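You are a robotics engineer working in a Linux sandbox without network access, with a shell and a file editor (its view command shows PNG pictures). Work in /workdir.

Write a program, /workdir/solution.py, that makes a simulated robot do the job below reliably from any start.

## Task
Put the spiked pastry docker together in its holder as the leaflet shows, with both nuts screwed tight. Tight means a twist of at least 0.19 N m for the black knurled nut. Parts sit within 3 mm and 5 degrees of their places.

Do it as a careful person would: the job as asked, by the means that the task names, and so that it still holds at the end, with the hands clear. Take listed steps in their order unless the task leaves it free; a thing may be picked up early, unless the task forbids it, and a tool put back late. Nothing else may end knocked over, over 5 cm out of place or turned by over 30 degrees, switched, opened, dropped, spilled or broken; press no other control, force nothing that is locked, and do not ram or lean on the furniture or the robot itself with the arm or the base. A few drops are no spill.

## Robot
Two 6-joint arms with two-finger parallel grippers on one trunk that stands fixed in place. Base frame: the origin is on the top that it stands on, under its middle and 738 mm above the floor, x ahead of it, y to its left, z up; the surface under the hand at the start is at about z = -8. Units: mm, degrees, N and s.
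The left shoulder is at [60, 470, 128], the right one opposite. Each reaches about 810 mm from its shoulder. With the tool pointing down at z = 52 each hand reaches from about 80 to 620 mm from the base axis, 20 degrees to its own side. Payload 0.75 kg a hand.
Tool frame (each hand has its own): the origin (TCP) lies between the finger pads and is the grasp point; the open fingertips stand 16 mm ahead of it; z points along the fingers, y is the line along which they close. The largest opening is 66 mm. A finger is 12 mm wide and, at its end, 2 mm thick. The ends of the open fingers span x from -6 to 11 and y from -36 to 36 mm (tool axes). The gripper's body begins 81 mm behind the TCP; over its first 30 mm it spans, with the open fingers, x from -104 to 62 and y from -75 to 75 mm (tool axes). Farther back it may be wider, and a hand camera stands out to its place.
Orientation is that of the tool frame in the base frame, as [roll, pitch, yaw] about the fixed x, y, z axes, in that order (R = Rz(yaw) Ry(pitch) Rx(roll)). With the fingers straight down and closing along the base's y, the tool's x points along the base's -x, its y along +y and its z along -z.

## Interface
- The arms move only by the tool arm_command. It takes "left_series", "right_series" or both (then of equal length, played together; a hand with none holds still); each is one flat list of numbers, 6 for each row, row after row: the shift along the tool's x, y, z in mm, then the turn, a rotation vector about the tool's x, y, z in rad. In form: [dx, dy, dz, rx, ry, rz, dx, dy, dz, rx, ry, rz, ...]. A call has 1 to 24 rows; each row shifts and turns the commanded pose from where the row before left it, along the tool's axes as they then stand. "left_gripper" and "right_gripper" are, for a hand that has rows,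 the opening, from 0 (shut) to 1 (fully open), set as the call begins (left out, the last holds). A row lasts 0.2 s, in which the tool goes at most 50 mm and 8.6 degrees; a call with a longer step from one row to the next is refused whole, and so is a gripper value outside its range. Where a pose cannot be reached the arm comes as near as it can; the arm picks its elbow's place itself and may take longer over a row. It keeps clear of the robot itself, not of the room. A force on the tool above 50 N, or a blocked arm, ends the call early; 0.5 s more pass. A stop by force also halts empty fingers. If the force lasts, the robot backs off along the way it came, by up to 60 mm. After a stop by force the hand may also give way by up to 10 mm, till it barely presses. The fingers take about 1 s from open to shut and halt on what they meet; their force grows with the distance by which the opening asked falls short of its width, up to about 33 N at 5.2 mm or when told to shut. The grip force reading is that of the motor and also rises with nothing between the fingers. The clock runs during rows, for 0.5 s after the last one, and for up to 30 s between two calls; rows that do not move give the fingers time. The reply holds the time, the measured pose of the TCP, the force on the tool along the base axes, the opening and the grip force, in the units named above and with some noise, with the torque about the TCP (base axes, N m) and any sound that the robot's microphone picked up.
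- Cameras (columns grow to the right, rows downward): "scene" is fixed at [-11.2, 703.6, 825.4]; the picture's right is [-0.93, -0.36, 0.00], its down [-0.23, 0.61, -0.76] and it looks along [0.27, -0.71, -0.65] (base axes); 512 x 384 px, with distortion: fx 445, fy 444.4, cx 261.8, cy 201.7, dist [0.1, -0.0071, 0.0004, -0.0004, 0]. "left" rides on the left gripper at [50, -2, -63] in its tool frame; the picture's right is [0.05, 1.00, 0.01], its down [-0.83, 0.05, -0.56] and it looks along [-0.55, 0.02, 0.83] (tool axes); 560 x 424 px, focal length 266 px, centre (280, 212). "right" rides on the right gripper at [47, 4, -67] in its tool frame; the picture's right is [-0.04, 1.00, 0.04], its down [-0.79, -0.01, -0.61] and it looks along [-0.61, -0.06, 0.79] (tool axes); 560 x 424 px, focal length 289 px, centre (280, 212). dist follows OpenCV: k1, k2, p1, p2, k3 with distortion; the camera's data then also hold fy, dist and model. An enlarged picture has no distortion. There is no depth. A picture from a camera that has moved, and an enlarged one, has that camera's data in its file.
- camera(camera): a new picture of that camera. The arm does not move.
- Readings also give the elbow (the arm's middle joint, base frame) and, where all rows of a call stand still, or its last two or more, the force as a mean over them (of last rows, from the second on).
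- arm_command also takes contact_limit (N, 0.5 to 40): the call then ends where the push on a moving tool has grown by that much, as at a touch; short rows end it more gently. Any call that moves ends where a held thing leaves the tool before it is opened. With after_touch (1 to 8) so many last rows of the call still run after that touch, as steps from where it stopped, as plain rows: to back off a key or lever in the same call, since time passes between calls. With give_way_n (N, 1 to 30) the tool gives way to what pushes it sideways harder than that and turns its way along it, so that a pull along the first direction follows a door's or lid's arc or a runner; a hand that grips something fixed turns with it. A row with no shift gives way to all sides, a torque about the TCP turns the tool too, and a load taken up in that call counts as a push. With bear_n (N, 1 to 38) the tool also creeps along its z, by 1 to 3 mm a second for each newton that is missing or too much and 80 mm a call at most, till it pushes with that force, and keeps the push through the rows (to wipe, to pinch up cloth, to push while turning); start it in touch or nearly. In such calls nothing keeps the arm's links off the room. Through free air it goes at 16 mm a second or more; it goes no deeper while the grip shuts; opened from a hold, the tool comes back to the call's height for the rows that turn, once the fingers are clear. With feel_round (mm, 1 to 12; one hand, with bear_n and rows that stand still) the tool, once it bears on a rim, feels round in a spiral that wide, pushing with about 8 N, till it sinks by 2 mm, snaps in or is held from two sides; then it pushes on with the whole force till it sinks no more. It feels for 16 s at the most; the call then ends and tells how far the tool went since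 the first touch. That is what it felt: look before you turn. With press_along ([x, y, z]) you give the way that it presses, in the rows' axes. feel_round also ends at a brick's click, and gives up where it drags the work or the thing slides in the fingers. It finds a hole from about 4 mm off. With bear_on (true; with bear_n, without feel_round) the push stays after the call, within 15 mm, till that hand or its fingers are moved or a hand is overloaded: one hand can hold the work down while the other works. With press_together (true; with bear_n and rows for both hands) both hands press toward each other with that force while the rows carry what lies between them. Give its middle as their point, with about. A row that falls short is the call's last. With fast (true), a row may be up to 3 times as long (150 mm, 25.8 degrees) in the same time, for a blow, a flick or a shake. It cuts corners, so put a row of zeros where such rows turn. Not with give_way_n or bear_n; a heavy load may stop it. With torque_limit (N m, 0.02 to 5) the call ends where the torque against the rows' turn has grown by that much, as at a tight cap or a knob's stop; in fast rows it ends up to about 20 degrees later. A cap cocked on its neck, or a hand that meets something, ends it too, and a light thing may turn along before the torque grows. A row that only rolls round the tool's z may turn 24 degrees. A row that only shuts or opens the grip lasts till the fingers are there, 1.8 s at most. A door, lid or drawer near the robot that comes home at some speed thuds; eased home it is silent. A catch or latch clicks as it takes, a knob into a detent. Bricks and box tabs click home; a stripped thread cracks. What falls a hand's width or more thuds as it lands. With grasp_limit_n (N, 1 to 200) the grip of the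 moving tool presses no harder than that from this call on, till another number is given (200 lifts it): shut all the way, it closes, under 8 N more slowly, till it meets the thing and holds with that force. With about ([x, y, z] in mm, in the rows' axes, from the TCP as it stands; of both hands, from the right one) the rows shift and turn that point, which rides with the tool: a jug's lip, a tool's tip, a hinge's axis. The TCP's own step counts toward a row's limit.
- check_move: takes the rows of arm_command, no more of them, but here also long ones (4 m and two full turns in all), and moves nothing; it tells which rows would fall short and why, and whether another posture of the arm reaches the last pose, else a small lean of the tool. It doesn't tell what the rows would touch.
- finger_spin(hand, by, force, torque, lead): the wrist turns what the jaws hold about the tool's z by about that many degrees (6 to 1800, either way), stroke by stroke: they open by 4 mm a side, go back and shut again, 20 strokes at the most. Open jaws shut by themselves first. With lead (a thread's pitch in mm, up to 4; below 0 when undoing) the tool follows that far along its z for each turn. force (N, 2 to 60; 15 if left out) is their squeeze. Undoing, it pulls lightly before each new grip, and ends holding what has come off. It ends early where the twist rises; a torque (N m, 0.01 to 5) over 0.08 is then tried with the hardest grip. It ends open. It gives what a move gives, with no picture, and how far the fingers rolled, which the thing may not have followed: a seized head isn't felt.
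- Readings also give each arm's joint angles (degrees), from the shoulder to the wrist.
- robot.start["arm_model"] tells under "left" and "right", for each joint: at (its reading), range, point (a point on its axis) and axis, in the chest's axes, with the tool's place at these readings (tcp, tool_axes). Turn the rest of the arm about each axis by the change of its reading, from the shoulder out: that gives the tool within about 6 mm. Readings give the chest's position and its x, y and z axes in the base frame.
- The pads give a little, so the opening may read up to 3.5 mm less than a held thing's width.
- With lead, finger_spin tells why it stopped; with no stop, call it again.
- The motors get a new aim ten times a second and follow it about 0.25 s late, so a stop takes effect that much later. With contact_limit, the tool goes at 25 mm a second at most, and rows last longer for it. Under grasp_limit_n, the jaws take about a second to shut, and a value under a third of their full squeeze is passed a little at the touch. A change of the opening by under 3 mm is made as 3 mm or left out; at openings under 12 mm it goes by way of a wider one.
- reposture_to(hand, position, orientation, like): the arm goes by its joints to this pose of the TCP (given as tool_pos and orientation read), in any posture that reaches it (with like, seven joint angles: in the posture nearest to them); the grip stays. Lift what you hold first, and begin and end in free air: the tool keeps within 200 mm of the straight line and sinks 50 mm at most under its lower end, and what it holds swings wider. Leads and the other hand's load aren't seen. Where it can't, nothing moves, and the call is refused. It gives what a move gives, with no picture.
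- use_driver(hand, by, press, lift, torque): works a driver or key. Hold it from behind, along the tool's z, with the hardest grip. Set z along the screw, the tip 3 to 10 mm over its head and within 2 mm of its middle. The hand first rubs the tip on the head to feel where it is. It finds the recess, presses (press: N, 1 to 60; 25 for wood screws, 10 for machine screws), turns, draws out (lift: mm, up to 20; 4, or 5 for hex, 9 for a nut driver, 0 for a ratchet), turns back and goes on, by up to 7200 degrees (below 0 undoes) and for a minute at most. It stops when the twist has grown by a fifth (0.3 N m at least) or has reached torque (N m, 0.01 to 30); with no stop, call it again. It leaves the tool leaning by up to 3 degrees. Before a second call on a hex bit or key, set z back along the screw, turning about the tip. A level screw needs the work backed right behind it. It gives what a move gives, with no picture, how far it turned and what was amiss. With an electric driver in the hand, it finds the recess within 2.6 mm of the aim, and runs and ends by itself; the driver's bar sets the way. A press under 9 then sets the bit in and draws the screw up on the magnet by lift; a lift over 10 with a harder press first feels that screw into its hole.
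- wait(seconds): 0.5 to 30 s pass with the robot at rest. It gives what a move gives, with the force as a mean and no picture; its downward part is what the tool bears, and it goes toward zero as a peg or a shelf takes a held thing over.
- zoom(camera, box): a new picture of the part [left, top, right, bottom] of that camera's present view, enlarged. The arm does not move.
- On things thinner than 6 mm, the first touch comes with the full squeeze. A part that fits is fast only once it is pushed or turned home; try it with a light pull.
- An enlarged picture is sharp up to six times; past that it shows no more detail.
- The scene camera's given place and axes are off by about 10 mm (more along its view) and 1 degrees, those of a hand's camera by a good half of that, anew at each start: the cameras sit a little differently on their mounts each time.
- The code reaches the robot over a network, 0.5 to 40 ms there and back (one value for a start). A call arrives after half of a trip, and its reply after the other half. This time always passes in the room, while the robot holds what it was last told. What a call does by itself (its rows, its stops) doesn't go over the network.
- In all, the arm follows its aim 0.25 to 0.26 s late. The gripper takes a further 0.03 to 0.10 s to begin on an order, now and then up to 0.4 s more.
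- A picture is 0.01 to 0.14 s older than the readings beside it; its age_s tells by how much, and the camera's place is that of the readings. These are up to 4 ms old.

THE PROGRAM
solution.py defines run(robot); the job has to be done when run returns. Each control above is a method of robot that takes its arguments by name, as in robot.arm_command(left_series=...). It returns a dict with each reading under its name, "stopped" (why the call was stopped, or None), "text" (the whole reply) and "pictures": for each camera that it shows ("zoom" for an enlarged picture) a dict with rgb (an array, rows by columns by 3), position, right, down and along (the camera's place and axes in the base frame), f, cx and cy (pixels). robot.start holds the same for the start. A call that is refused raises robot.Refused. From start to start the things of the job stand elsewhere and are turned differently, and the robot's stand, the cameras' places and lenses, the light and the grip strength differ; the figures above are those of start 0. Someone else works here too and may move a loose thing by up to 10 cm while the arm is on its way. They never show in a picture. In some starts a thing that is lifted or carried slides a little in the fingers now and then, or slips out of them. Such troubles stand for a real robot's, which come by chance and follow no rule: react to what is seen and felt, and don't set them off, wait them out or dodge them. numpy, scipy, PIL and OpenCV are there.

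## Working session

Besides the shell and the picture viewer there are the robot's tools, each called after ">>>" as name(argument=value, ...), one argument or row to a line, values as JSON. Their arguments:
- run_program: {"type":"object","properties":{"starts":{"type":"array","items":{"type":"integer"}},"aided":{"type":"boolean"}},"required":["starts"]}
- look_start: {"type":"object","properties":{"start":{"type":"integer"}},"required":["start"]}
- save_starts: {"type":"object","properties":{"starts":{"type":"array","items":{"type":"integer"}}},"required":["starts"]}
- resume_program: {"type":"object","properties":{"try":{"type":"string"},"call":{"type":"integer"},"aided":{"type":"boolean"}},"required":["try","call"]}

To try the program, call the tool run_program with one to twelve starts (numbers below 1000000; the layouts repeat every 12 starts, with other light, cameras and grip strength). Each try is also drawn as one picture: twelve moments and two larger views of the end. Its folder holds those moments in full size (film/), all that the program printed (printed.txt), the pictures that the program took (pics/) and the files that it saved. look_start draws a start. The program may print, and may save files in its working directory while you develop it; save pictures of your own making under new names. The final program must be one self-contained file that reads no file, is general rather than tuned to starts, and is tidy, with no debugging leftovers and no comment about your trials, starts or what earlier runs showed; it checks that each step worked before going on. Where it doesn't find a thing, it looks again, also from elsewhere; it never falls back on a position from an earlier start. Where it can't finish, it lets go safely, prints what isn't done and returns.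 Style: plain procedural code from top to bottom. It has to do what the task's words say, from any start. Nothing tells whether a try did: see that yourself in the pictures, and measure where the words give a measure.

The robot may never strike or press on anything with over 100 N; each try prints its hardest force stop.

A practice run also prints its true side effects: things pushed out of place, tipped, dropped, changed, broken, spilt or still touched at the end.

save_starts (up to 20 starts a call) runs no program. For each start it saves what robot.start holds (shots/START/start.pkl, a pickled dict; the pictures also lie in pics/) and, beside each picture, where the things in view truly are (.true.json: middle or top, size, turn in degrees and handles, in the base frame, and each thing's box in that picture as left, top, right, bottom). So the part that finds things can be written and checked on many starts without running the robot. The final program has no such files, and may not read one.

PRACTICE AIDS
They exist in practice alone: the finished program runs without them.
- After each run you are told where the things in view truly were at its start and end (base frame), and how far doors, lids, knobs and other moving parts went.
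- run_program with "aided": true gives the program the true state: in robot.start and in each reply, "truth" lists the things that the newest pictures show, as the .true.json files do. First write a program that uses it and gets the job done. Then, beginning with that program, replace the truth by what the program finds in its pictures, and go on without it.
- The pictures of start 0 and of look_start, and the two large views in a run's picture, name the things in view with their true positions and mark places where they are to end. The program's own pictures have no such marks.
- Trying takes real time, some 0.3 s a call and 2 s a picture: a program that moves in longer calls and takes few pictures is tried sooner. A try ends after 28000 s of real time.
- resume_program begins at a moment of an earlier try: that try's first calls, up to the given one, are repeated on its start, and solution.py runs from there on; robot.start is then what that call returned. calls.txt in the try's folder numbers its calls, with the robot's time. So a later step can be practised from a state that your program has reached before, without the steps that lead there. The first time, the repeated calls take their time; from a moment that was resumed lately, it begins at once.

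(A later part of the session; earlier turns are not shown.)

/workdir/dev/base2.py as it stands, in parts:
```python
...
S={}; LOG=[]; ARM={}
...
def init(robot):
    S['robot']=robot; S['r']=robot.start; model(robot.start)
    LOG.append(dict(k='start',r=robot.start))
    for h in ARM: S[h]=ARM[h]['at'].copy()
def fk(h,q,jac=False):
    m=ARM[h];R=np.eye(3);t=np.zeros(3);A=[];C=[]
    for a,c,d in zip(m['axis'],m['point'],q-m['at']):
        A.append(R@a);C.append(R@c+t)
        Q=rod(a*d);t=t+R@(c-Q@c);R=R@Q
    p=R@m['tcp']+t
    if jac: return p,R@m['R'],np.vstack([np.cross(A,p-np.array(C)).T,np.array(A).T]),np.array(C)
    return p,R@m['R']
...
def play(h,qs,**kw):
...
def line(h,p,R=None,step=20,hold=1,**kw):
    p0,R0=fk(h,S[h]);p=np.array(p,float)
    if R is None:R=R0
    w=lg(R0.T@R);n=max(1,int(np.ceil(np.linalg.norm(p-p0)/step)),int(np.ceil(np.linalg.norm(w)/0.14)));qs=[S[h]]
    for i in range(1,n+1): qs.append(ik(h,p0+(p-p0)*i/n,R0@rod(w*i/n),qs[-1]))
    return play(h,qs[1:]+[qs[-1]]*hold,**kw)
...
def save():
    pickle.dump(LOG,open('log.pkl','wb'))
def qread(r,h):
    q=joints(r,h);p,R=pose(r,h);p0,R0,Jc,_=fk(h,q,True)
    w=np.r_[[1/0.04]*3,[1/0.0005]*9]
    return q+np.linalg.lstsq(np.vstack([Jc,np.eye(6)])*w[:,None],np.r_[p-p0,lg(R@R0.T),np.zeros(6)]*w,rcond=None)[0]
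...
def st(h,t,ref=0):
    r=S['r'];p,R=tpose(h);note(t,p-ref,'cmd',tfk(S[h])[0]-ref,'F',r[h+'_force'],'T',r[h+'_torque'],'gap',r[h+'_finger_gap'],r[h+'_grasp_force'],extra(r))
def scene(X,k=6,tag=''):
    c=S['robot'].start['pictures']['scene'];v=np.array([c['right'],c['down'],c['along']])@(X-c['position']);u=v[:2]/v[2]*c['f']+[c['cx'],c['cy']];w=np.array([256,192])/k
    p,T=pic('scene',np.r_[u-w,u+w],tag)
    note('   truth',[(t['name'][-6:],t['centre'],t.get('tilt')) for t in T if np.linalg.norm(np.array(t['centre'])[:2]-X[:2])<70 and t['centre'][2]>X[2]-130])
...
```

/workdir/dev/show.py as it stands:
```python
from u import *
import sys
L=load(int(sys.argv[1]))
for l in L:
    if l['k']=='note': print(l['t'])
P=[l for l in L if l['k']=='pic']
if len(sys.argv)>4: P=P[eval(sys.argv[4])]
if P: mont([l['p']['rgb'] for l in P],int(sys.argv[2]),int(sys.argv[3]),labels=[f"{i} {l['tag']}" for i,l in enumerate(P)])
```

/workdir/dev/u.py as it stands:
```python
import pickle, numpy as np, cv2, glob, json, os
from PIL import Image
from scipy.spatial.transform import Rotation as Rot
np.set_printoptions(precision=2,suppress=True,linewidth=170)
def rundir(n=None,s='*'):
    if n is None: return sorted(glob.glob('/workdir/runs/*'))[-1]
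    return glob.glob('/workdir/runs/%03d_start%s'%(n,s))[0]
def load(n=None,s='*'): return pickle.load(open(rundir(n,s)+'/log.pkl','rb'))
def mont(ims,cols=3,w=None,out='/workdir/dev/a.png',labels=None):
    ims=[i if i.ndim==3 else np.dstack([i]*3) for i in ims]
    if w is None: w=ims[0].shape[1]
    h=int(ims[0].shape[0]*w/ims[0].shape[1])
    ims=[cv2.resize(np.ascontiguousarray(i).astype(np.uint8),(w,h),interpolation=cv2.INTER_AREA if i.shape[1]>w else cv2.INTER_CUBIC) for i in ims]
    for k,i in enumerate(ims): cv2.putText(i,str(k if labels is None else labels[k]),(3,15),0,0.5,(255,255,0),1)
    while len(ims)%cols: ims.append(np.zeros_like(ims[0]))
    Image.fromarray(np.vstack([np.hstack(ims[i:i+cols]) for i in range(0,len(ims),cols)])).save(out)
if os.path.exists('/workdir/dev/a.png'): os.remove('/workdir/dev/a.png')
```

```bash
cd /workdir/dev; python3 show.py 11 8 240 | sed 's/  */ /g; s/{}//'
```

```text
servo 6 [ 0.02 0.66 -0.26]
servo 2 [ 0.41 0.39 -0.86]
at [-0.41 -0.39 0.86] cmd [-2.43 -2.26 -2.18] F [0.5, -0.4, 3.2] T [0.01, 0.11, 0.05] gap 46.0 0.0 
shut [-0.76 -0.37 -0.01] cmd [-2.43 -2.26 -2.18] F [0.4, 2.3, 4.3] T [-0.08, 0.19, 0.04] gap 24.5 31.1 
up [ 221.23 -401.41 185.46] cmd [ 221.94 -400. 188.62] F [1.4, -1.8, -2.8] T [0.05, -0.09, 0.05] gap 24.5 31.0 
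 truth [('de arm', [220.0, -404.0, 178.0], 1)]
servo 13 [ 0.59 0.96 -0.7 ]
corr [-1.07 0.61 0. ]
servo 6 [-0.06 0.25 0.5 ]
 truth [('de arm', [287.0, -95.0, 134.0], 0), (' frame', [282.0, -149.0, 66.0], 0)]
dn [-0.66 0.49 0.63] cmd [-3.04 0.4 0.94] F [2.0, 3.0, 2.0] T [-0.07, 0.02, 0.03] gap 24.5 30.6 
dn [-0.58 0.48 -1.31] cmd [-3.04 0.38 -2.06] F [1.0, 1.8, 1.8] T [-0.08, 0.02, 0.01] gap 24.5 30.5 
dn [-0.68 0.37 -3.11] cmd [-3.04 0.36 -5.05] F [0.1, 1.9, 2.0] T [-0.09, 0.04, -0.01] gap 24.5 31.6 
dn [-0.51 0.37 -5.52] cmd [-3.05 0.33 -8.05] F [0.3, 0.8, 2.1] T [-0.09, 0.01, -0.02] gap 24.5 31.2 
dn [-0.5 0.56 -7.73] cmd [ -3.05 0.31 -11.04] F [0.4, -0.5, 2.3] T [-0.11, 0.04, -0.05] gap 24.5 30.9 
dn [ -0.52 0.61 -11.3 ] cmd [ -3.06 0.29 -14.04] F [0.1, 1.0, 2.0] T [-0.13, 0.02, -0.05] gap 24.5 31.4 
dn [ -0.61 0.39 -14.3 ] cmd [ -3.06 0.26 -17.03] F [-0.7, 0.6, 2.1] T [-0.1, 0.02, -0.06] gap 24.5 30.6 
dn [ -0.43 0.47 -17.33] cmd [ -3.07 0.24 -20.03] F [-0.1, 0.2, 2.9] T [-0.13, 0.03, -0.04] gap 24.5 31.1 
dn [ -1. -0.05 -20.41] cmd [ -3.08 0.22 -23.02] F [0.1, 1.2, 3.2] T [-0.16, -0.01, -0.06] gap 24.5 31.1 
dn [ -0.92 0.46 -20.65] cmd [ -3.08 0.19 -26.02] F [0.1, 2.6, 7.9] T [-0.45, 0.1, -0.09] gap 24.5 31.2 
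 truth [('de arm', [286.0, -94.0, 111.0], 1), (' frame', [282.0, -149.0, 66.0], 0)]
open [ -0.72 -0.16 -23.4 ] cmd [ -3.08 0.19 -26.02] F [-0.5, 0.8, 2.1] T [-0.06, 0.08, 0.0] gap 46.6 0.1 
 truth [('de arm', [286.0, -94.0, 111.0], 0), (' frame', [282.0, -149.0, 66.0], 0)]
servo 10 [0.02 0.13 0.54]
servo 2 [-0.23 0.16 -0.44]
at [ 0.23 -0.16 0.44] cmd [-3.59 -1.04 -4.28] F [0.1, 0.1, 2.1] T [-0.05, 0.07, -0.01] gap 46.6 0.0 
shut [ 0.83 -0.22 -0.2 ] cmd [-3.59 -1.04 -4.28] F [2.0, 0.5, 4.1] T [-0.07, 0.06, 0.02] gap 24.5 30.6 
up [ 341.23 -266.41 170.14] cmd [ 340.54 -264.45 176.58] F [1.4, -0.8, -3.4] T [0.04, -0.03, 0.06] gap 24.5 30.8 
 truth [('ed nut', [343.0, -267.0, 161.0], 2)]
servo 3 [ 0.13 -0.2 -0.07]
corr [-0.5 0. 0. ]
servo 11 [ 0.11 -0.04 0.95]
 truth [('de arm', [286.0, -94.0, 111.0], 0), ('ed nut', [290.0, -65.0, 137.0], 1)]
dn [0.67 1.17 2.1 ] cmd [-0.96 1.56 5.66] F [2.6, 4.9, 0.1] T [-0.13, 0.0, -0.09] gap 24.5 31.0 
dn [ 0.87 1.67 -0.51] cmd [-0.96 1.54 2.67] F [2.3, 3.7, 1.3] T [-0.11, 0.02, -0.02] gap 24.5 31.3 
dn [ 0.56 1.26 -2.71] cmd [-0.95 1.52 -0.33] F [2.4, 4.3, 3.3] T [-0.15, 0.01, -0.06] gap 24.5 31.3 
dn [ 0.48 1.24 -4.42] cmd [-0.95 1.49 -3.32] F [1.1, 3.6, 2.0] T [-0.12, 0.03, -0.05] gap 24.5 30.6 
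dn [ 0.18 1.02 -7.54] cmd [-0.95 1.47 -6.32] F [1.2, 3.7, 1.7] T [-0.07, 0.02, -0.02] gap 24.5 30.8 
dn [ 0.29 1.12 -8.43] cmd [-0.95 1.45 -9.32] F [1.6, 4.7, 6.0] T [-0.33, 0.1, -0.06] gap 24.5 30.8 
dn [ 0.17 1.21 -8.58] cmd [ -0.95 1.42 -12.31] F [1.4, 3.6, 10.0] T [-0.36, 0.14, 0.02] gap 24.5 30.8 
 truth [('de arm', [287.0, -93.0, 111.0], 0), ('ed nut', [290.0, -64.0, 127.0], 0)]
spin [ 0.1 -2.33 -10.12] cmd [ -0.95 1.42 -12.31] F [-1.6, -3.3, -1.5] T [0.07, 0.0, 0.03] gap 38.8 0.0 {'fingers rolled': 578.0, 'strokes': 8}
153.8 None [60.2, 20.8, 0.0, 79.1, 2.6, 77.5, 159.5]
 truth [('de arm', [287.0, -93.0, 111.0], 0), ('ed nut', [290.0, -64.0, 125.0], 0)]
spin [ -4.49 3.9 -20.2 ] cmd [ -0.95 1.42 -12.31] F [-1.1, 2.0, 1.9] T [-0.11, 0.02, -0.09] gap 22.8 18.0 {'fingers rolled': 193.0, 'strokes': 5}
242.6 the grip shut on nothing [60.3, 22.4, 0.0, 78.6, 4.5, 77.3, 95.3]
 truth [('de arm', [292.0, -95.0, 111.0], 2), ('ed nut', [294.0, -66.0, 126.0], 2)]
spin [ -4.49 3.9 -20.2 ] cmd [ -0.95 1.42 -12.31] F [-1.8, 1.1, 2.7] T [-0.14, 0.0, -0.1] gap 22.8 18.0 {'fingers rolled': 0.0, 'strokes': 0}
244.7 the jaws are shut, and hold nothing [60.3, 22.4, 0.0, 78.6, 4.5, 77.3, 95.3]
 truth [('de arm', [292.0, -95.0, 111.0], 2), ('ed nut', [294.0, -66.0, 126.0], 2)]
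spin [ -4.48 3.9 -20.2 ] cmd [ -0.95 1.42 -12.31] F [-1.7, 1.8, 2.7] T [-0.14, 0.01, -0.03] gap 22.7 18.3 {'fingers rolled': 0.0, 'strokes': 0}
246.8 the jaws are shut, and hold nothing [60.3, 22.4, 0.0, 78.6, 4.5, 77.3, 95.3]
 truth [('de arm', [292.0, -95.0, 111.0], 2), ('ed nut', [294.0, -66.0, 126.0], 2)]
open [ -2.11 2.61 -20.05] cmd [ -4.48 3.9 -20.2 ] F [-0.8, 0.2, 1.4] T [-0.02, 0.05, -0.08] gap 46.7 0.1 
 truth [('de arm', [287.0, -95.0, 111.0], 0), ('ed nut', [290.0, -65.0, 125.0], 0)]
servo 3 [-0.11 0.63 0.17]
servo 11 [-0.23 0.54 -0.37]
at [ 0.23 -0.54 0.37] cmd [-7.18 8.99 -4.11] F [-2.0, -5.2, 11.8] T [-0.37, -0.14, -0.09] gap 46.1 0.1 
shut [4.61 0.6 0.09] cmd [-7.18 8.99 -4.11] F [-0.5, -4.0, 4.1] T [-0.15, -0.11, 0.09] gap 23.8 31.3 
up [ 374.98 -144.02 163.29] cmd [ 371.15 -137.98 176.77] F [0.9, -0.2, -3.1] T [0.08, -0.02, 0.04] gap 23.8 30.7 
 truth [('ed nut', [376.0, -145.0, 150.0], 1)]
servo 8 [-0.18 -0.27 -0.27]
corr [-1.64 -1.78 0. ]
servo 2 [-0.44 0.13 -0.52]
 truth [('de arm', [287.0, -95.0, 111.0], 0), ('ed nut', [290.0, -65.0, 125.0], 0), ('ed nut', [284.0, -125.0, 135.0], 0), (' frame', [281.0, -149.0, 66.0], 0)]
dn [ 0.05 -0.16 2.01] cmd [-6.73 3.28 6.5 ] F [3.6, 4.6, 0.4] T [-0.07, 0.09, -0.05] gap 23.8 31.1 
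dn [-0.51 -0.34 -0.18] cmd [-6.74 3.26 3.5 ] F [3.3, 5.1, 0.5] T [-0.06, 0.06, -0.07] gap 23.8 31.5 
dn [-0.05 0.15 -1.82] cmd [-6.74 3.24 0.51] F [2.0, 2.7, 1.6] T [-0.07, 0.07, -0.04] gap 23.8 31.2 
dn [-0.55 -0.09 -4.73] cmd [-6.75 3.21 -2.49] F [2.0, 4.3, -0.7] T [0.1, 0.03, -0.04] gap 23.8 31.3 
dn [-0.44 0.23 -5.04] cmd [-6.75 3.19 -5.48] F [2.7, 4.8, 6.6] T [-0.37, 0.23, -0.06] gap 23.8 31.4 
dn [-0.35 0.45 -5.17] cmd [-6.76 3.17 -8.48] F [1.5, 2.9, 7.2] T [-0.39, 0.24, -0.05] gap 23.8 30.6 
 truth [('de arm', [287.0, -95.0, 111.0], 0), ('ed nut', [290.0, -65.0, 125.0], 0), ('ed nut', [284.0, -124.0, 127.0], 0), (' frame', [281.0, -149.0, 66.0], 0)]
spin [ 2.13 2.81 -14.42] cmd [-6.76 3.17 -8.48] F [-0.6, -0.2, 1.0] T [0.01, -0.09, 0.06] gap 66.0 0.1 {'fingers rolled': 361.0, 'strokes': 4}
349.7 None [56.2, 11.4, 0.0, 93.8, 4.2, 72.1, 175.1]
 truth [('de arm', [286.0, -94.0, 111.0], 0), ('ed nut', [290.0, -64.0, 125.0], 0), ('ed nut', [284.0, -123.0, 126.0], 0), (' frame', [281.0, -149.0, 66.0], 0)]
spin [ 1.96 2.62 -14.93] cmd [-6.76 3.17 -8.48] F [0.2, 1.0, 2.9] T [0.08, 0.08, 0.11] gap 25.6 17.2 {'fingers rolled': 0.0, 'strokes': 0}
359.0 the jaws are shut, and hold nothing [56.2, 11.4, 0.0, 93.9, 4.1, 71.9, 175.0]
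 truth [('de arm', [287.0, -95.0, 112.0], 13), ('ed nut', [290.0, -65.0, 125.0], 0), ('ed nut', [284.0, -124.0, 126.0], 0), (' frame', [281.0, -149.0, 66.0], 0)]
spin [ 2.64 3.34 -14.66] cmd [-6.76 3.17 -8.48] F [1.8, 3.1, 2.7] T [0.01, -0.01, 0.18] gap 24.8 18.2 {'fingers rolled': 0.0, 'strokes': 0}
361.0 the jaws are shut, and hold nothing [56.2, 11.4, 0.0, 93.9, 4.1, 71.7, 174.6]
 truth [('de arm', [287.0, -94.0, 112.0], 12), ('ed nut', [291.0, -65.0, 125.0], 0), ('ed nut', [285.0, -124.0, 126.0], 1), (' frame', [281.0, -149.0, 66.0], 0)]
spin [ 3.4 1.79 -9.17] cmd [-6.76 3.17 -8.48] F [1.0, 2.0, 2.0] T [-0.09, 0.01, 0.05] gap 66.0 0.1 {'fingers rolled': 281.0, 'strokes': 7}
441.3 None [56.0, 10.9, 0.0, 93.5, 4.1, 72.5, 154.8]
 truth [('de arm', [287.0, -93.0, 111.0], 0), ('ed nut', [290.0, -64.0, 125.0], 0), ('ed nut', [284.0, -123.0, 125.0], 0), (' frame', [281.0, -148.0, 66.0], 0)]
open [ 2.78 1.88 -9.18] cmd [ 3.4 1.79 -9.17] F [0.4, 0.7, 1.4] T [0.03, -0.07, 0.04] gap 46.0 0.1 
 truth [('de arm', [287.0, -93.0, 111.0], 0), ('ed nut', [290.0, -64.0, 125.0], 0), ('ed nut', [284.0, -123.0, 125.0], 0), (' frame', [281.0, -148.0, 66.0], 0)]
```

View /workdir/dev/a.png

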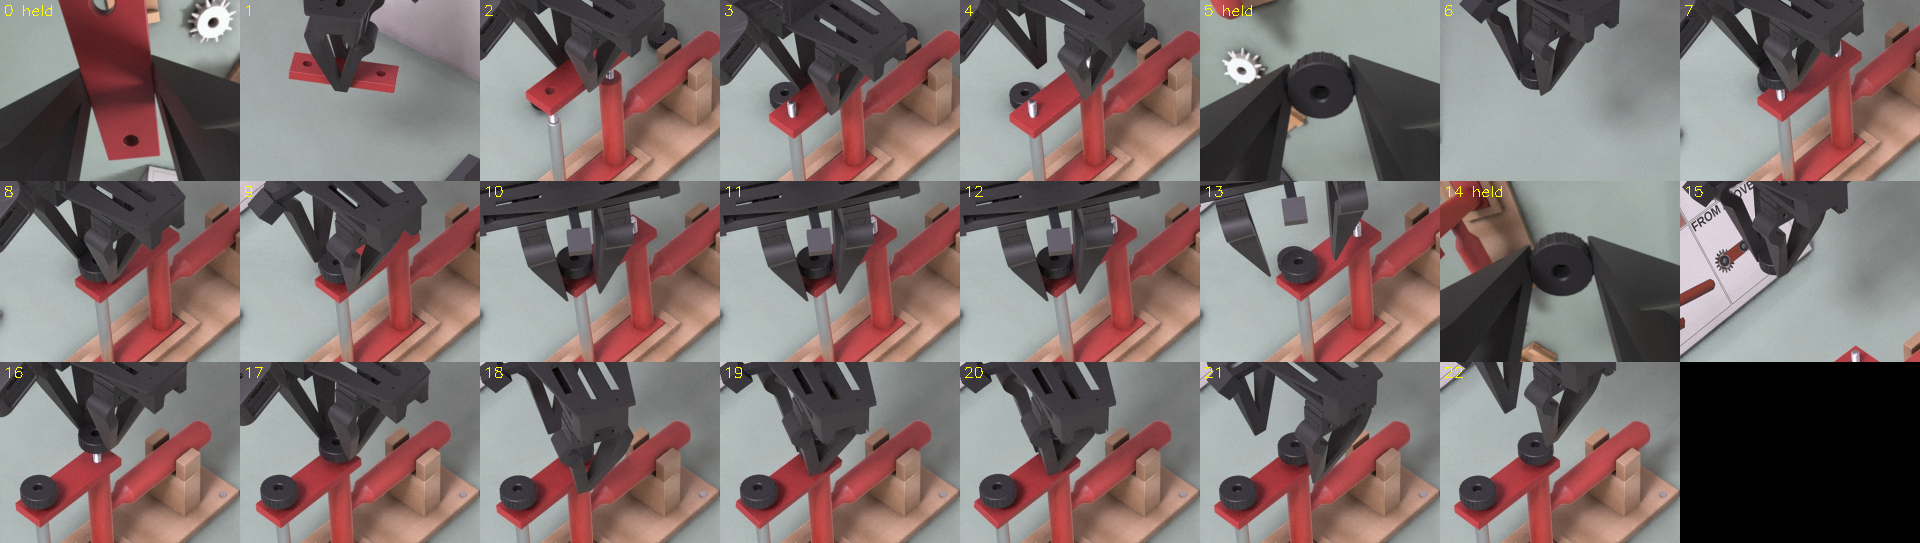

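```bash
cd /workdir/dev; python3 -c "
from u import *
L=load(11)
for l in L:
    if l['k']=='pic' and 'strokes' in l['r']: print([x for x in l['r']['text'].split('\n') if not x.startswith(('left','right','chest','truth'))])
"; grep -n -B3 -m1 finger_spin ../runs/011_start6/calls.txt
cd ..; cat dev/base2.py > solution.py; cat >> solution.py <<'E'
def roll(h,deg,step=15,**kw):
    n=int(np.ceil(abs(deg)/step))
    r=S['robot'].arm_command(right_series=[0,0,0,0,0,np.radians(deg/n)]*n,**kw);S['r']=r
    if r['stopped']: S[h][5]=qread(r,h)[5]
    else: S[h][5]+=np.radians(deg)
    st(h,f"roll {r['right_joint angles'][6]} {r['stopped']}",A)
    return r
def run(robot):
  try:
    import pickle
    if 'arm_model' not in robot.start: print('no model')
    init(robot); h='right';st(h,'0',A)
    line(h,fk(h,S[h])[0]+[0,0,1],hold=0);st(h,'0',A)
    for k in range(6):
        while np.degrees(S[h][5])<120:
            r=roll(h,45,torque_limit=.25)
            if r['stopped'] or abs(r['right_torque'][2])>.3: break
        scene(A)
        if r['stopped'] or abs(r['right_torque'][2])>.3: break
        play(h,[S[h]]*3,right_gripper=.55);st(h,'open',A)
        roll(h,-165-np.degrees(S[h][5]),22)
        line(h,fk(h,S[h])[0]+[0,0,-.5],hold=0)
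        play(h,[S[h]]*4,right_gripper=0);st(h,'shut',A)
    for k in range(8):
        r=roll(h,1.5)
        if abs(r['right_torque'][2])>.42: break
    scene(A)
    play(h,[S[h]]*3,right_gripper=.55);st(h,'open',A);line(h,fk(h,S[h])[0]+[0,0,40]);scene(A)
  finally: save()
E
```

```text
['time: 153.8', 'fingers rolled: 578.0', 'strokes: 8']
['time: 242.6', 'fingers rolled: 193.0', 'strokes: 5', 'stopped: the grip shut on nothing']
['time: 244.7', 'fingers rolled: 0.0', 'strokes: 0', 'stopped: the jaws are shut, and hold nothing']
['time: 246.8', 'fingers rolled: 0.0', 'strokes: 0', 'stopped: the jaws are shut, and hold nothing']
['time: 349.7', 'fingers rolled: 361.0', 'strokes: 4']
['time: 359.0', 'fingers rolled: 0.0', 'strokes: 0', 'stopped: the jaws are shut, and hold nothing']
['time: 361.0', 'fingers rolled: 0.0', 'strokes: 0', 'stopped: the jaws are shut, and hold nothing']
['time: 441.3', 'fingers rolled: 281.0', 'strokes: 7']
96-96 87.8 s arm_command
97-97 88.5 s arm_command
98-98 88.6 s zoom
99:99 153.8 s finger_spin
```

```bash
cd /workdir; python3 - <<'E'
import pickle,numpy as np
L=pickle.load(open('runs/011_start6/log.pkl','rb'))
l=[l for l in L if l['k']=='move' and abs(l['r']['time']-88.5)<.1][0]
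s=open('solution.py').read()
s=s.replace("    if 'arm_model' not in robot.start: print('no model')\n    init(robot);",f"    print('arm_model' in robot.start, list(robot.start['pictures']))\n    robot.start['arm_model']={L[0]['r']['arm_model']}\n    init(robot);S['right']=np.array({l['cmd'].tolist()});robot.start['pictures'].update(robot.camera(camera='scene')['pictures']);")
open('solution.py','w').write(s)
E
```

```text
(no output)
```

>>> resume_program(
  try="runs/011_start6",
  call=97,
  aided=true,
)

```text
start 6: the program ran to its end; ended at 160 s after 64 calls; force stops 0; side effects: none; picture: runs/012_start6/film.png
truly, at the start (base frame, mm): spiked wheel middle [209.0, 166.0, 3.0], turned 17.0 degrees; blue spacer middle [410.0, -50.0, 0.0], turned -122.0 degrees; spiked wheel middle [151.0, -157.0, 3.0], turned -12.0 degrees; blue spacer middle [334.0, 31.0, 0.0], turned 174.0 degrees; spiked wheel middle [335.0, 122.0, 3.0], turned -54.0 degrees; blue spacer middle [134.0, 24.0, 0.0], turned -147.0 degrees; spiked wheel middle [220.0, -309.0, 3.0], turned 18.0 degrees; side arm middle [220.0, -399.0, 14.0], turned 25.0 degrees; black knurled nut middle [343.0, -263.0, 2.0], turned 113.0 degrees; black knurled nut middle [378.0, -147.0, 2.0], turned 10.0 degrees; chestnut paste roll middle [449.0, 455.0, 16.0], turned -96.0 degrees; clear barrel middle [342.0, 395.0, 20.0], turned -75.0 degrees; red seal ring middle [359.0, 483.0, -2.0]; paste board middle [449.0, 455.0, -3.0], turned -96.0 degrees; piston middle [480.0, 382.0, 35.0], turned -65.0 degrees; docker frame middle [282.0, -149.0, 66.0], turned -95.0 degrees
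truly, at the end (base frame, mm): spiked wheel middle [209.0, 166.0, 3.0], turned 17.0 degrees; blue spacer middle [410.0, -50.0, 0.0], turned -122.0 degrees; spiked wheel middle [151.0, -157.0, 3.0], turned -12.0 degrees; blue spacer middle [334.0, 31.0, 0.0], turned 174.0 degrees; spiked wheel middle [335.0, 122.0, 3.0], turned -54.0 degrees; blue spacer middle [134.0, 24.0, 0.0], turned -147.0 degrees; spiked wheel middle [220.0, -309.0, 3.0], turned 18.0 degrees; side arm middle [286.0, -92.0, 111.0], turned 84.0 degrees; black knurled nut middle [290.0, -64.0, 123.0], turned 99.0 degrees; black knurled nut middle [378.0, -147.0, 2.0], turned 10.0 degrees; docker frame middle [282.0, -148.0, 66.0], turned -96.0 degrees; chestnut paste roll middle [449.0, 455.0, 16.0], turned -96.0 degrees; clear barrel middle [342.0, 395.0, 20.0], turned -75.0 degrees; docker leaflet middle [573.0, -99.0, 119.0], turned -91.0 degrees; red seal ring middle [359.0, 483.0, -2.0]; paste board middle [449.0, 455.0, -3.0], turned -96.0 degrees
True []
```

```bash
cd /workdir/dev; python3 show.py 12 5 380 | sed 's/  */ /g; s/{}//; s/cmd \[[^]]*\]//'
```

```text
0 [1.16 2.1 8.01]  F [1.3, 3.4, 9.5] T [-0.4, 0.1, -0.03] gap 24.5 31.2 {'arm_model': {'left': {'at': [0.36, -2.68, 0.0, 82.01, -0.16, 101.97, 0.1], 'range': [[-175.0, 175.0], [-104.0, 70.0], [0.0, 0.0], [2.0, 178.0], [-175.0, 175.0], [-105.0, 126.0], [-175.0, 175.0]], 'point': [[60.0, 470.0, -48.0], [60.0, 470.0, 0.0], [60.0, 470.0, 0.0], [105.5, 469.7, 302.5], [302.0, 468.5, 339.5], [400.3, 467.8, 358.0], [397.9, 468.1, 253.3]], 'axis': [[0.0, 0.0, -1.0], [0.0063, 1.0, 0.0], [0.0, 0.0, 0.0], [0.0063, 1.0, 0.0], [-0.9827, 0.0062, -0.1851], [0.0058, 1.0, 0.0027], [0.0227, -0.0028, 0.9997]], 'slides': [False, False, False, False,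 False, False, False], 'tcp': [395.8, 468.4, 158.3], 'tool_axes': [[-0.9998, 0.0033, 0.0219], [0.0034, 1.0, 0.0027], [-0.0219, 0.0028, -0.9998]]}, 'right': {'at': [29.34, -12.7, 0.0, 91.17, 0.12, 102.53, 29.32], 'range': [[-175.0, 175.0], [-104.0, 70.0], [0.0, 0.0], [2.0, 178.0], [-175.0, 175.0], [-105.0, 126.0], [-175.0, 175.0]], 'point': [[60.0, -470.0, -48.0], [60.0, -470.0, 0.0], [60.0, -470.0, 0.0], [53.1, -473.9, 305.8], [224.0, -377.8, 345.8], [309.4, -329.8, 365.8], [307.7, -330.5, 261.0]], 'axis': [[0.0, 0.0, 1.0], [-0.49, 0.8717, 0.0], [0.0, 0.0, 0.0], [-0.49, 0.8717, 0.0], [0.8541, 0.4801, 0.1999], [-0.4904, 0.8715, 0.0021], [-0.0162, -0.0067, -0.9998]], 'slides': [False, False, False, False, False, False, False], 'tcp': [306.2, -331.2, 166.0], 'tool_axes': [[-0.9999, 0.0, 0.0154], [-0.0001, 1.0, -0.0067], [-0.0154, -0.0067, -0.9999]]}}}
0 [1.16 2.1 8.01]  F [-0.4, -1.0, 6.5] T [-0.17, 0.0, -0.09] gap 24.5 30.6 
roll 17.1 None [2.72 1.78 7.95]  F [0.9, 1.0, 7.8] T [-0.4, 0.01, 0.07] gap 24.5 31.2 
roll 61.8 None [3.13 0.81 7.86]  F [0.6, -0.7, 4.2] T [-0.46, -0.12, 0.09] gap 24.5 31.1 
roll 107.0 None [2.61 0.59 7.36]  F [-0.7, -3.2, 4.5] T [-0.11, -0.1, 0.06] gap 24.5 30.6 
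roll 152.0 None [2.62 0.3 7.49]  F [-2.1, -5.6, 2.5] T [-0.01, -0.05, 0.08] gap 24.5 30.9 
 truth [('de arm', [288.0, -93.0, 111.0], 1), ('ed nut', [292.0, -64.0, 127.0], 1)]
open [3.39 1.38 6.57]  F [-1.0, -0.5, 1.0] T [-0.05, 0.04, 0.06] gap 36.5 0.1 
roll -164.0 None [3.5 2.02 5.95]  F [0.2, -0.2, 0.6] T [0.01, -0.02, -0.02] gap 36.5 0.0 
shut [2.6 1.46 4.65]  F [-1.3, -0.2, 0.7] T [-0.08, 0.04, 0.03] gap 23.8 30.9 
roll -120.6 None [3.22 0.36 4.67]  F [-1.0, -3.1, 1.8] T [-0.33, -0.1, 0.06] gap 23.8 31.5 
roll -75.5 None [ 2.86 -0.73 4.7 ]  F [-0.8, -2.7, 0.1] T [-0.15, -0.02, 0.11] gap 23.8 31.2 
roll -30.2 None [ 2.17 -0.82 4.25]  F [-0.6, -3.0, 1.2] T [-0.11, -0.01, 0.12] gap 23.8 31.2 
roll 14.3 None [ 1.85 -0.55 4.33]  F [-0.5, -2.6, 1.8] T [-0.25, 0.09, 0.06] gap 23.8 31.4 
roll 59.4 None [2.33 0.26 4.55]  F [1.7, 1.4, 3.1] T [-0.63, 0.05, 0.1] gap 23.8 30.6 
roll 104.5 None [1.41 1.15 4.34]  F [-1.5, -1.8, 1.5] T [-0.22, -0.01, 0.11] gap 23.8 30.9 
roll 149.5 None [1.82 1.15 4.28]  F [-2.0, -4.0, -0.4] T [-0.17, 0.05, 0.08] gap 23.8 31.0 
 truth [('de arm', [287.0, -95.0, 111.0], 1), ('ed nut', [291.0, -66.0, 127.0], 1)]
open [1.81 1.14 4.27]  F [-1.9, -4.5, -1.3] T [0.07, -0.04, 0.09] gap 36.8 0.0 
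roll -164.6 None [2.61 1.66 4.46]  F [-1.2, -1.4, 0.3] T [0.07, -0.08, -0.06] gap 36.8 0.0 
shut [2.6 2.15 4.43]  F [-0.5, 0.3, 1.3] T [-0.06, 0.03, -0.05] gap 24.1 31.3 
roll -120.8 None [3.52 0.89 4.34]  F [0.3, 2.2, 5.1] T [-0.48, 0.08, 0.05] gap 24.1 31.5 
roll -75.6 None [ 3.25 -0.35 4.06]  F [0.1, -1.1, 5.6] T [-0.23, 0.15, 0.07] gap 24.1 30.9 
roll -30.8 None [ 2.23 -0.34 4.31]  F [0.4, -0.1, 6.9] T [-0.33, 0.07, 0.12] gap 24.1 30.7 
roll 14.3 None [2.53 0.06 4.32]  F [-0.8, -1.2, 5.3] T [-0.31, -0.19, 0.03] gap 24.1 31.1 
roll 59.6 None [2.15 0.34 4.27]  F [-1.5, -3.4, 3.2] T [-0.54, -0.05, 0.11] gap 24.1 30.7 
roll 104.6 None [1.31 1.74 4.52]  F [-0.2, 0.7, 2.9] T [-0.39, 0.18, 0.12] gap 24.1 31.2 
roll 149.5 None [2.1 2.16 4.62]  F [0.6, 0.5, 1.7] T [-0.18, 0.04, 0.09] gap 24.1 31.4 
 truth [('de arm', [288.0, -95.0, 111.0], 1), ('ed nut', [291.0, -66.0, 126.0], 1)]
open [2.38 2.58 4.61]  F [1.1, 2.1, 1.7] T [-0.07, 0.0, 0.06] gap 36.1 0.0 
roll -164.6 None [1.42 2.27 3.9 ]  F [-1.2, -1.9, 0.2] T [0.04, -0.09, -0.06] gap 36.1 0.0 
shut [2.3 2.43 3.64]  F [0.5, 1.4, 2.3] T [-0.11, 0.03, 0.01] gap 23.8 30.6 
roll -120.6 None [3.23 1.19 3.75]  F [-0.9, -2.8, 2.5] T [-0.23, -0.13, 0.06] gap 23.8 30.9 
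roll -75.5 None [ 3.04 -0.44 3.77]  F [-3.0, -5.8, 1.2] T [-0.11, -0.13, 0.11] gap 23.8 30.8 
roll -30.4 None [ 2.36 -0.03 3.64]  F [1.4, 0.5, 7.0] T [-0.3, 0.2, 0.06] gap 23.8 31.2 
roll 14.1 None [ 2.43 -0.26 3.64]  F [-1.4, -3.3, 2.2] T [-0.3, -0.06, 0.11] gap 23.8 31.3 
roll 59.3 None [2.84 0.34 3.6 ]  F [1.0, 1.5, 3.4] T [-0.63, -0.01, 0.1] gap 23.8 30.4 
roll 104.2 None [1.41 1.32 3.65]  F [-1.3, -1.3, 1.0] T [-0.27, -0.04, 0.08] gap 23.8 31.0 
roll 149.5 None [2.11 2.16 3.44]  F [1.8, 2.8, 1.8] T [-0.16, 0.07, 0.07] gap 23.8 30.8 
 truth [('de arm', [288.0, -95.0, 111.0], 1), ('ed nut', [291.0, -65.0, 125.0], 1)]
open [2. 2.06 3.03]  F [1.8, 3.6, 1.1] T [-0.09, 0.02, 0.07] gap 35.8 0.0 
roll -164.6 None [2.41 1.97 2.94]  F [0.9, 1.7, 1.0] T [-0.08, 0.0, -0.05] gap 35.8 0.2 
shut [2.31 2.06 2.94]  F [0.0, 1.4, 2.0] T [-0.12, 0.05, -0.04] gap 24.4 31.3 
roll -120.5 None [3.35 0.86 2.78]  F [1.6, 1.1, 4.4] T [-0.52, -0.01, 0.1] gap 24.4 30.7 
roll -75.7 None [ 2.86 -0.34 2.8 ]  F [-1.9, -4.2, 0.1] T [-0.2, -0.03, 0.08] gap 24.4 31.2 
roll -30.8 None [ 2.15 -0.64 2.55]  F [-1.6, -3.4, 1.1] T [-0.2, 0.02, 0.13] gap 24.4 31.3 
roll -19.6 stopped in row 3 (right hand): the torque grew by the amount asked; the commanded pose is now the measured one [ 2.48 -0.83 2.69]  F [0.3, -1.1, 1.8] T [0.12, -0.15, -0.14] gap 24.4 31.1 
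 truth [('de arm', [289.0, -94.0, 111.0], 0), ('ed nut', [292.0, -64.0, 124.0], 1)]
roll -18.9 None [ 2.4 -1.35 2.92]  F [-0.9, -1.9, -0.5] T [0.15, -0.08, 0.07] gap 24.4 30.8 
roll -17.7 None [ 2.49 -1.15 2.9 ]  F [1.3, 1.8, 1.3] T [-0.23, 0.1, 0.1] gap 24.4 31.1 
roll -16.1 None [ 2.28 -1.17 2.91]  F [-0.6, -2.1, 0.1] T [0.04, -0.24, 0.07] gap 24.4 31.2 
roll -14.8 None [ 2.28 -1.05 2.89]  F [2.6, 5.0, 4.4] T [-0.23, 0.0, 0.1] gap 24.4 31.4 
roll -13.2 None [ 2.28 -1.04 2.89]  F [3.3, 4.8, 4.2] T [-0.27, 0.04, 0.11] gap 24.2 30.9 
roll -11.6 None [ 2.27 -1.04 2.9 ]  F [2.1, 2.5, 2.8] T [-0.03, 0.18, 0.08] gap 24.2 31.2 
roll -9.9 None [ 2.26 -1.05 2.89]  F [1.1, 1.7, 4.1] T [-0.03, 0.12, 0.07] gap 24.2 31.1 
roll -8.7 None [ 2.15 -1.07 2.88]  F [2.6, 3.9, 5.3] T [-0.25, 0.03, 0.09] gap 24.2 30.9 
 truth [('de arm', [289.0, -93.0, 111.0], 0), ('ed nut', [292.0, -64.0, 124.0], 1)]
open [ 1.48 -1.97 2.8 ]  F [-2.1, -2.3, -0.8] T [0.1, -0.05, 0.09] gap 36.2 0.1 
 truth [('de arm', [286.0, -92.0, 111.0], 0), ('ed nut', [290.0, -64.0, 123.0], 0)]
```

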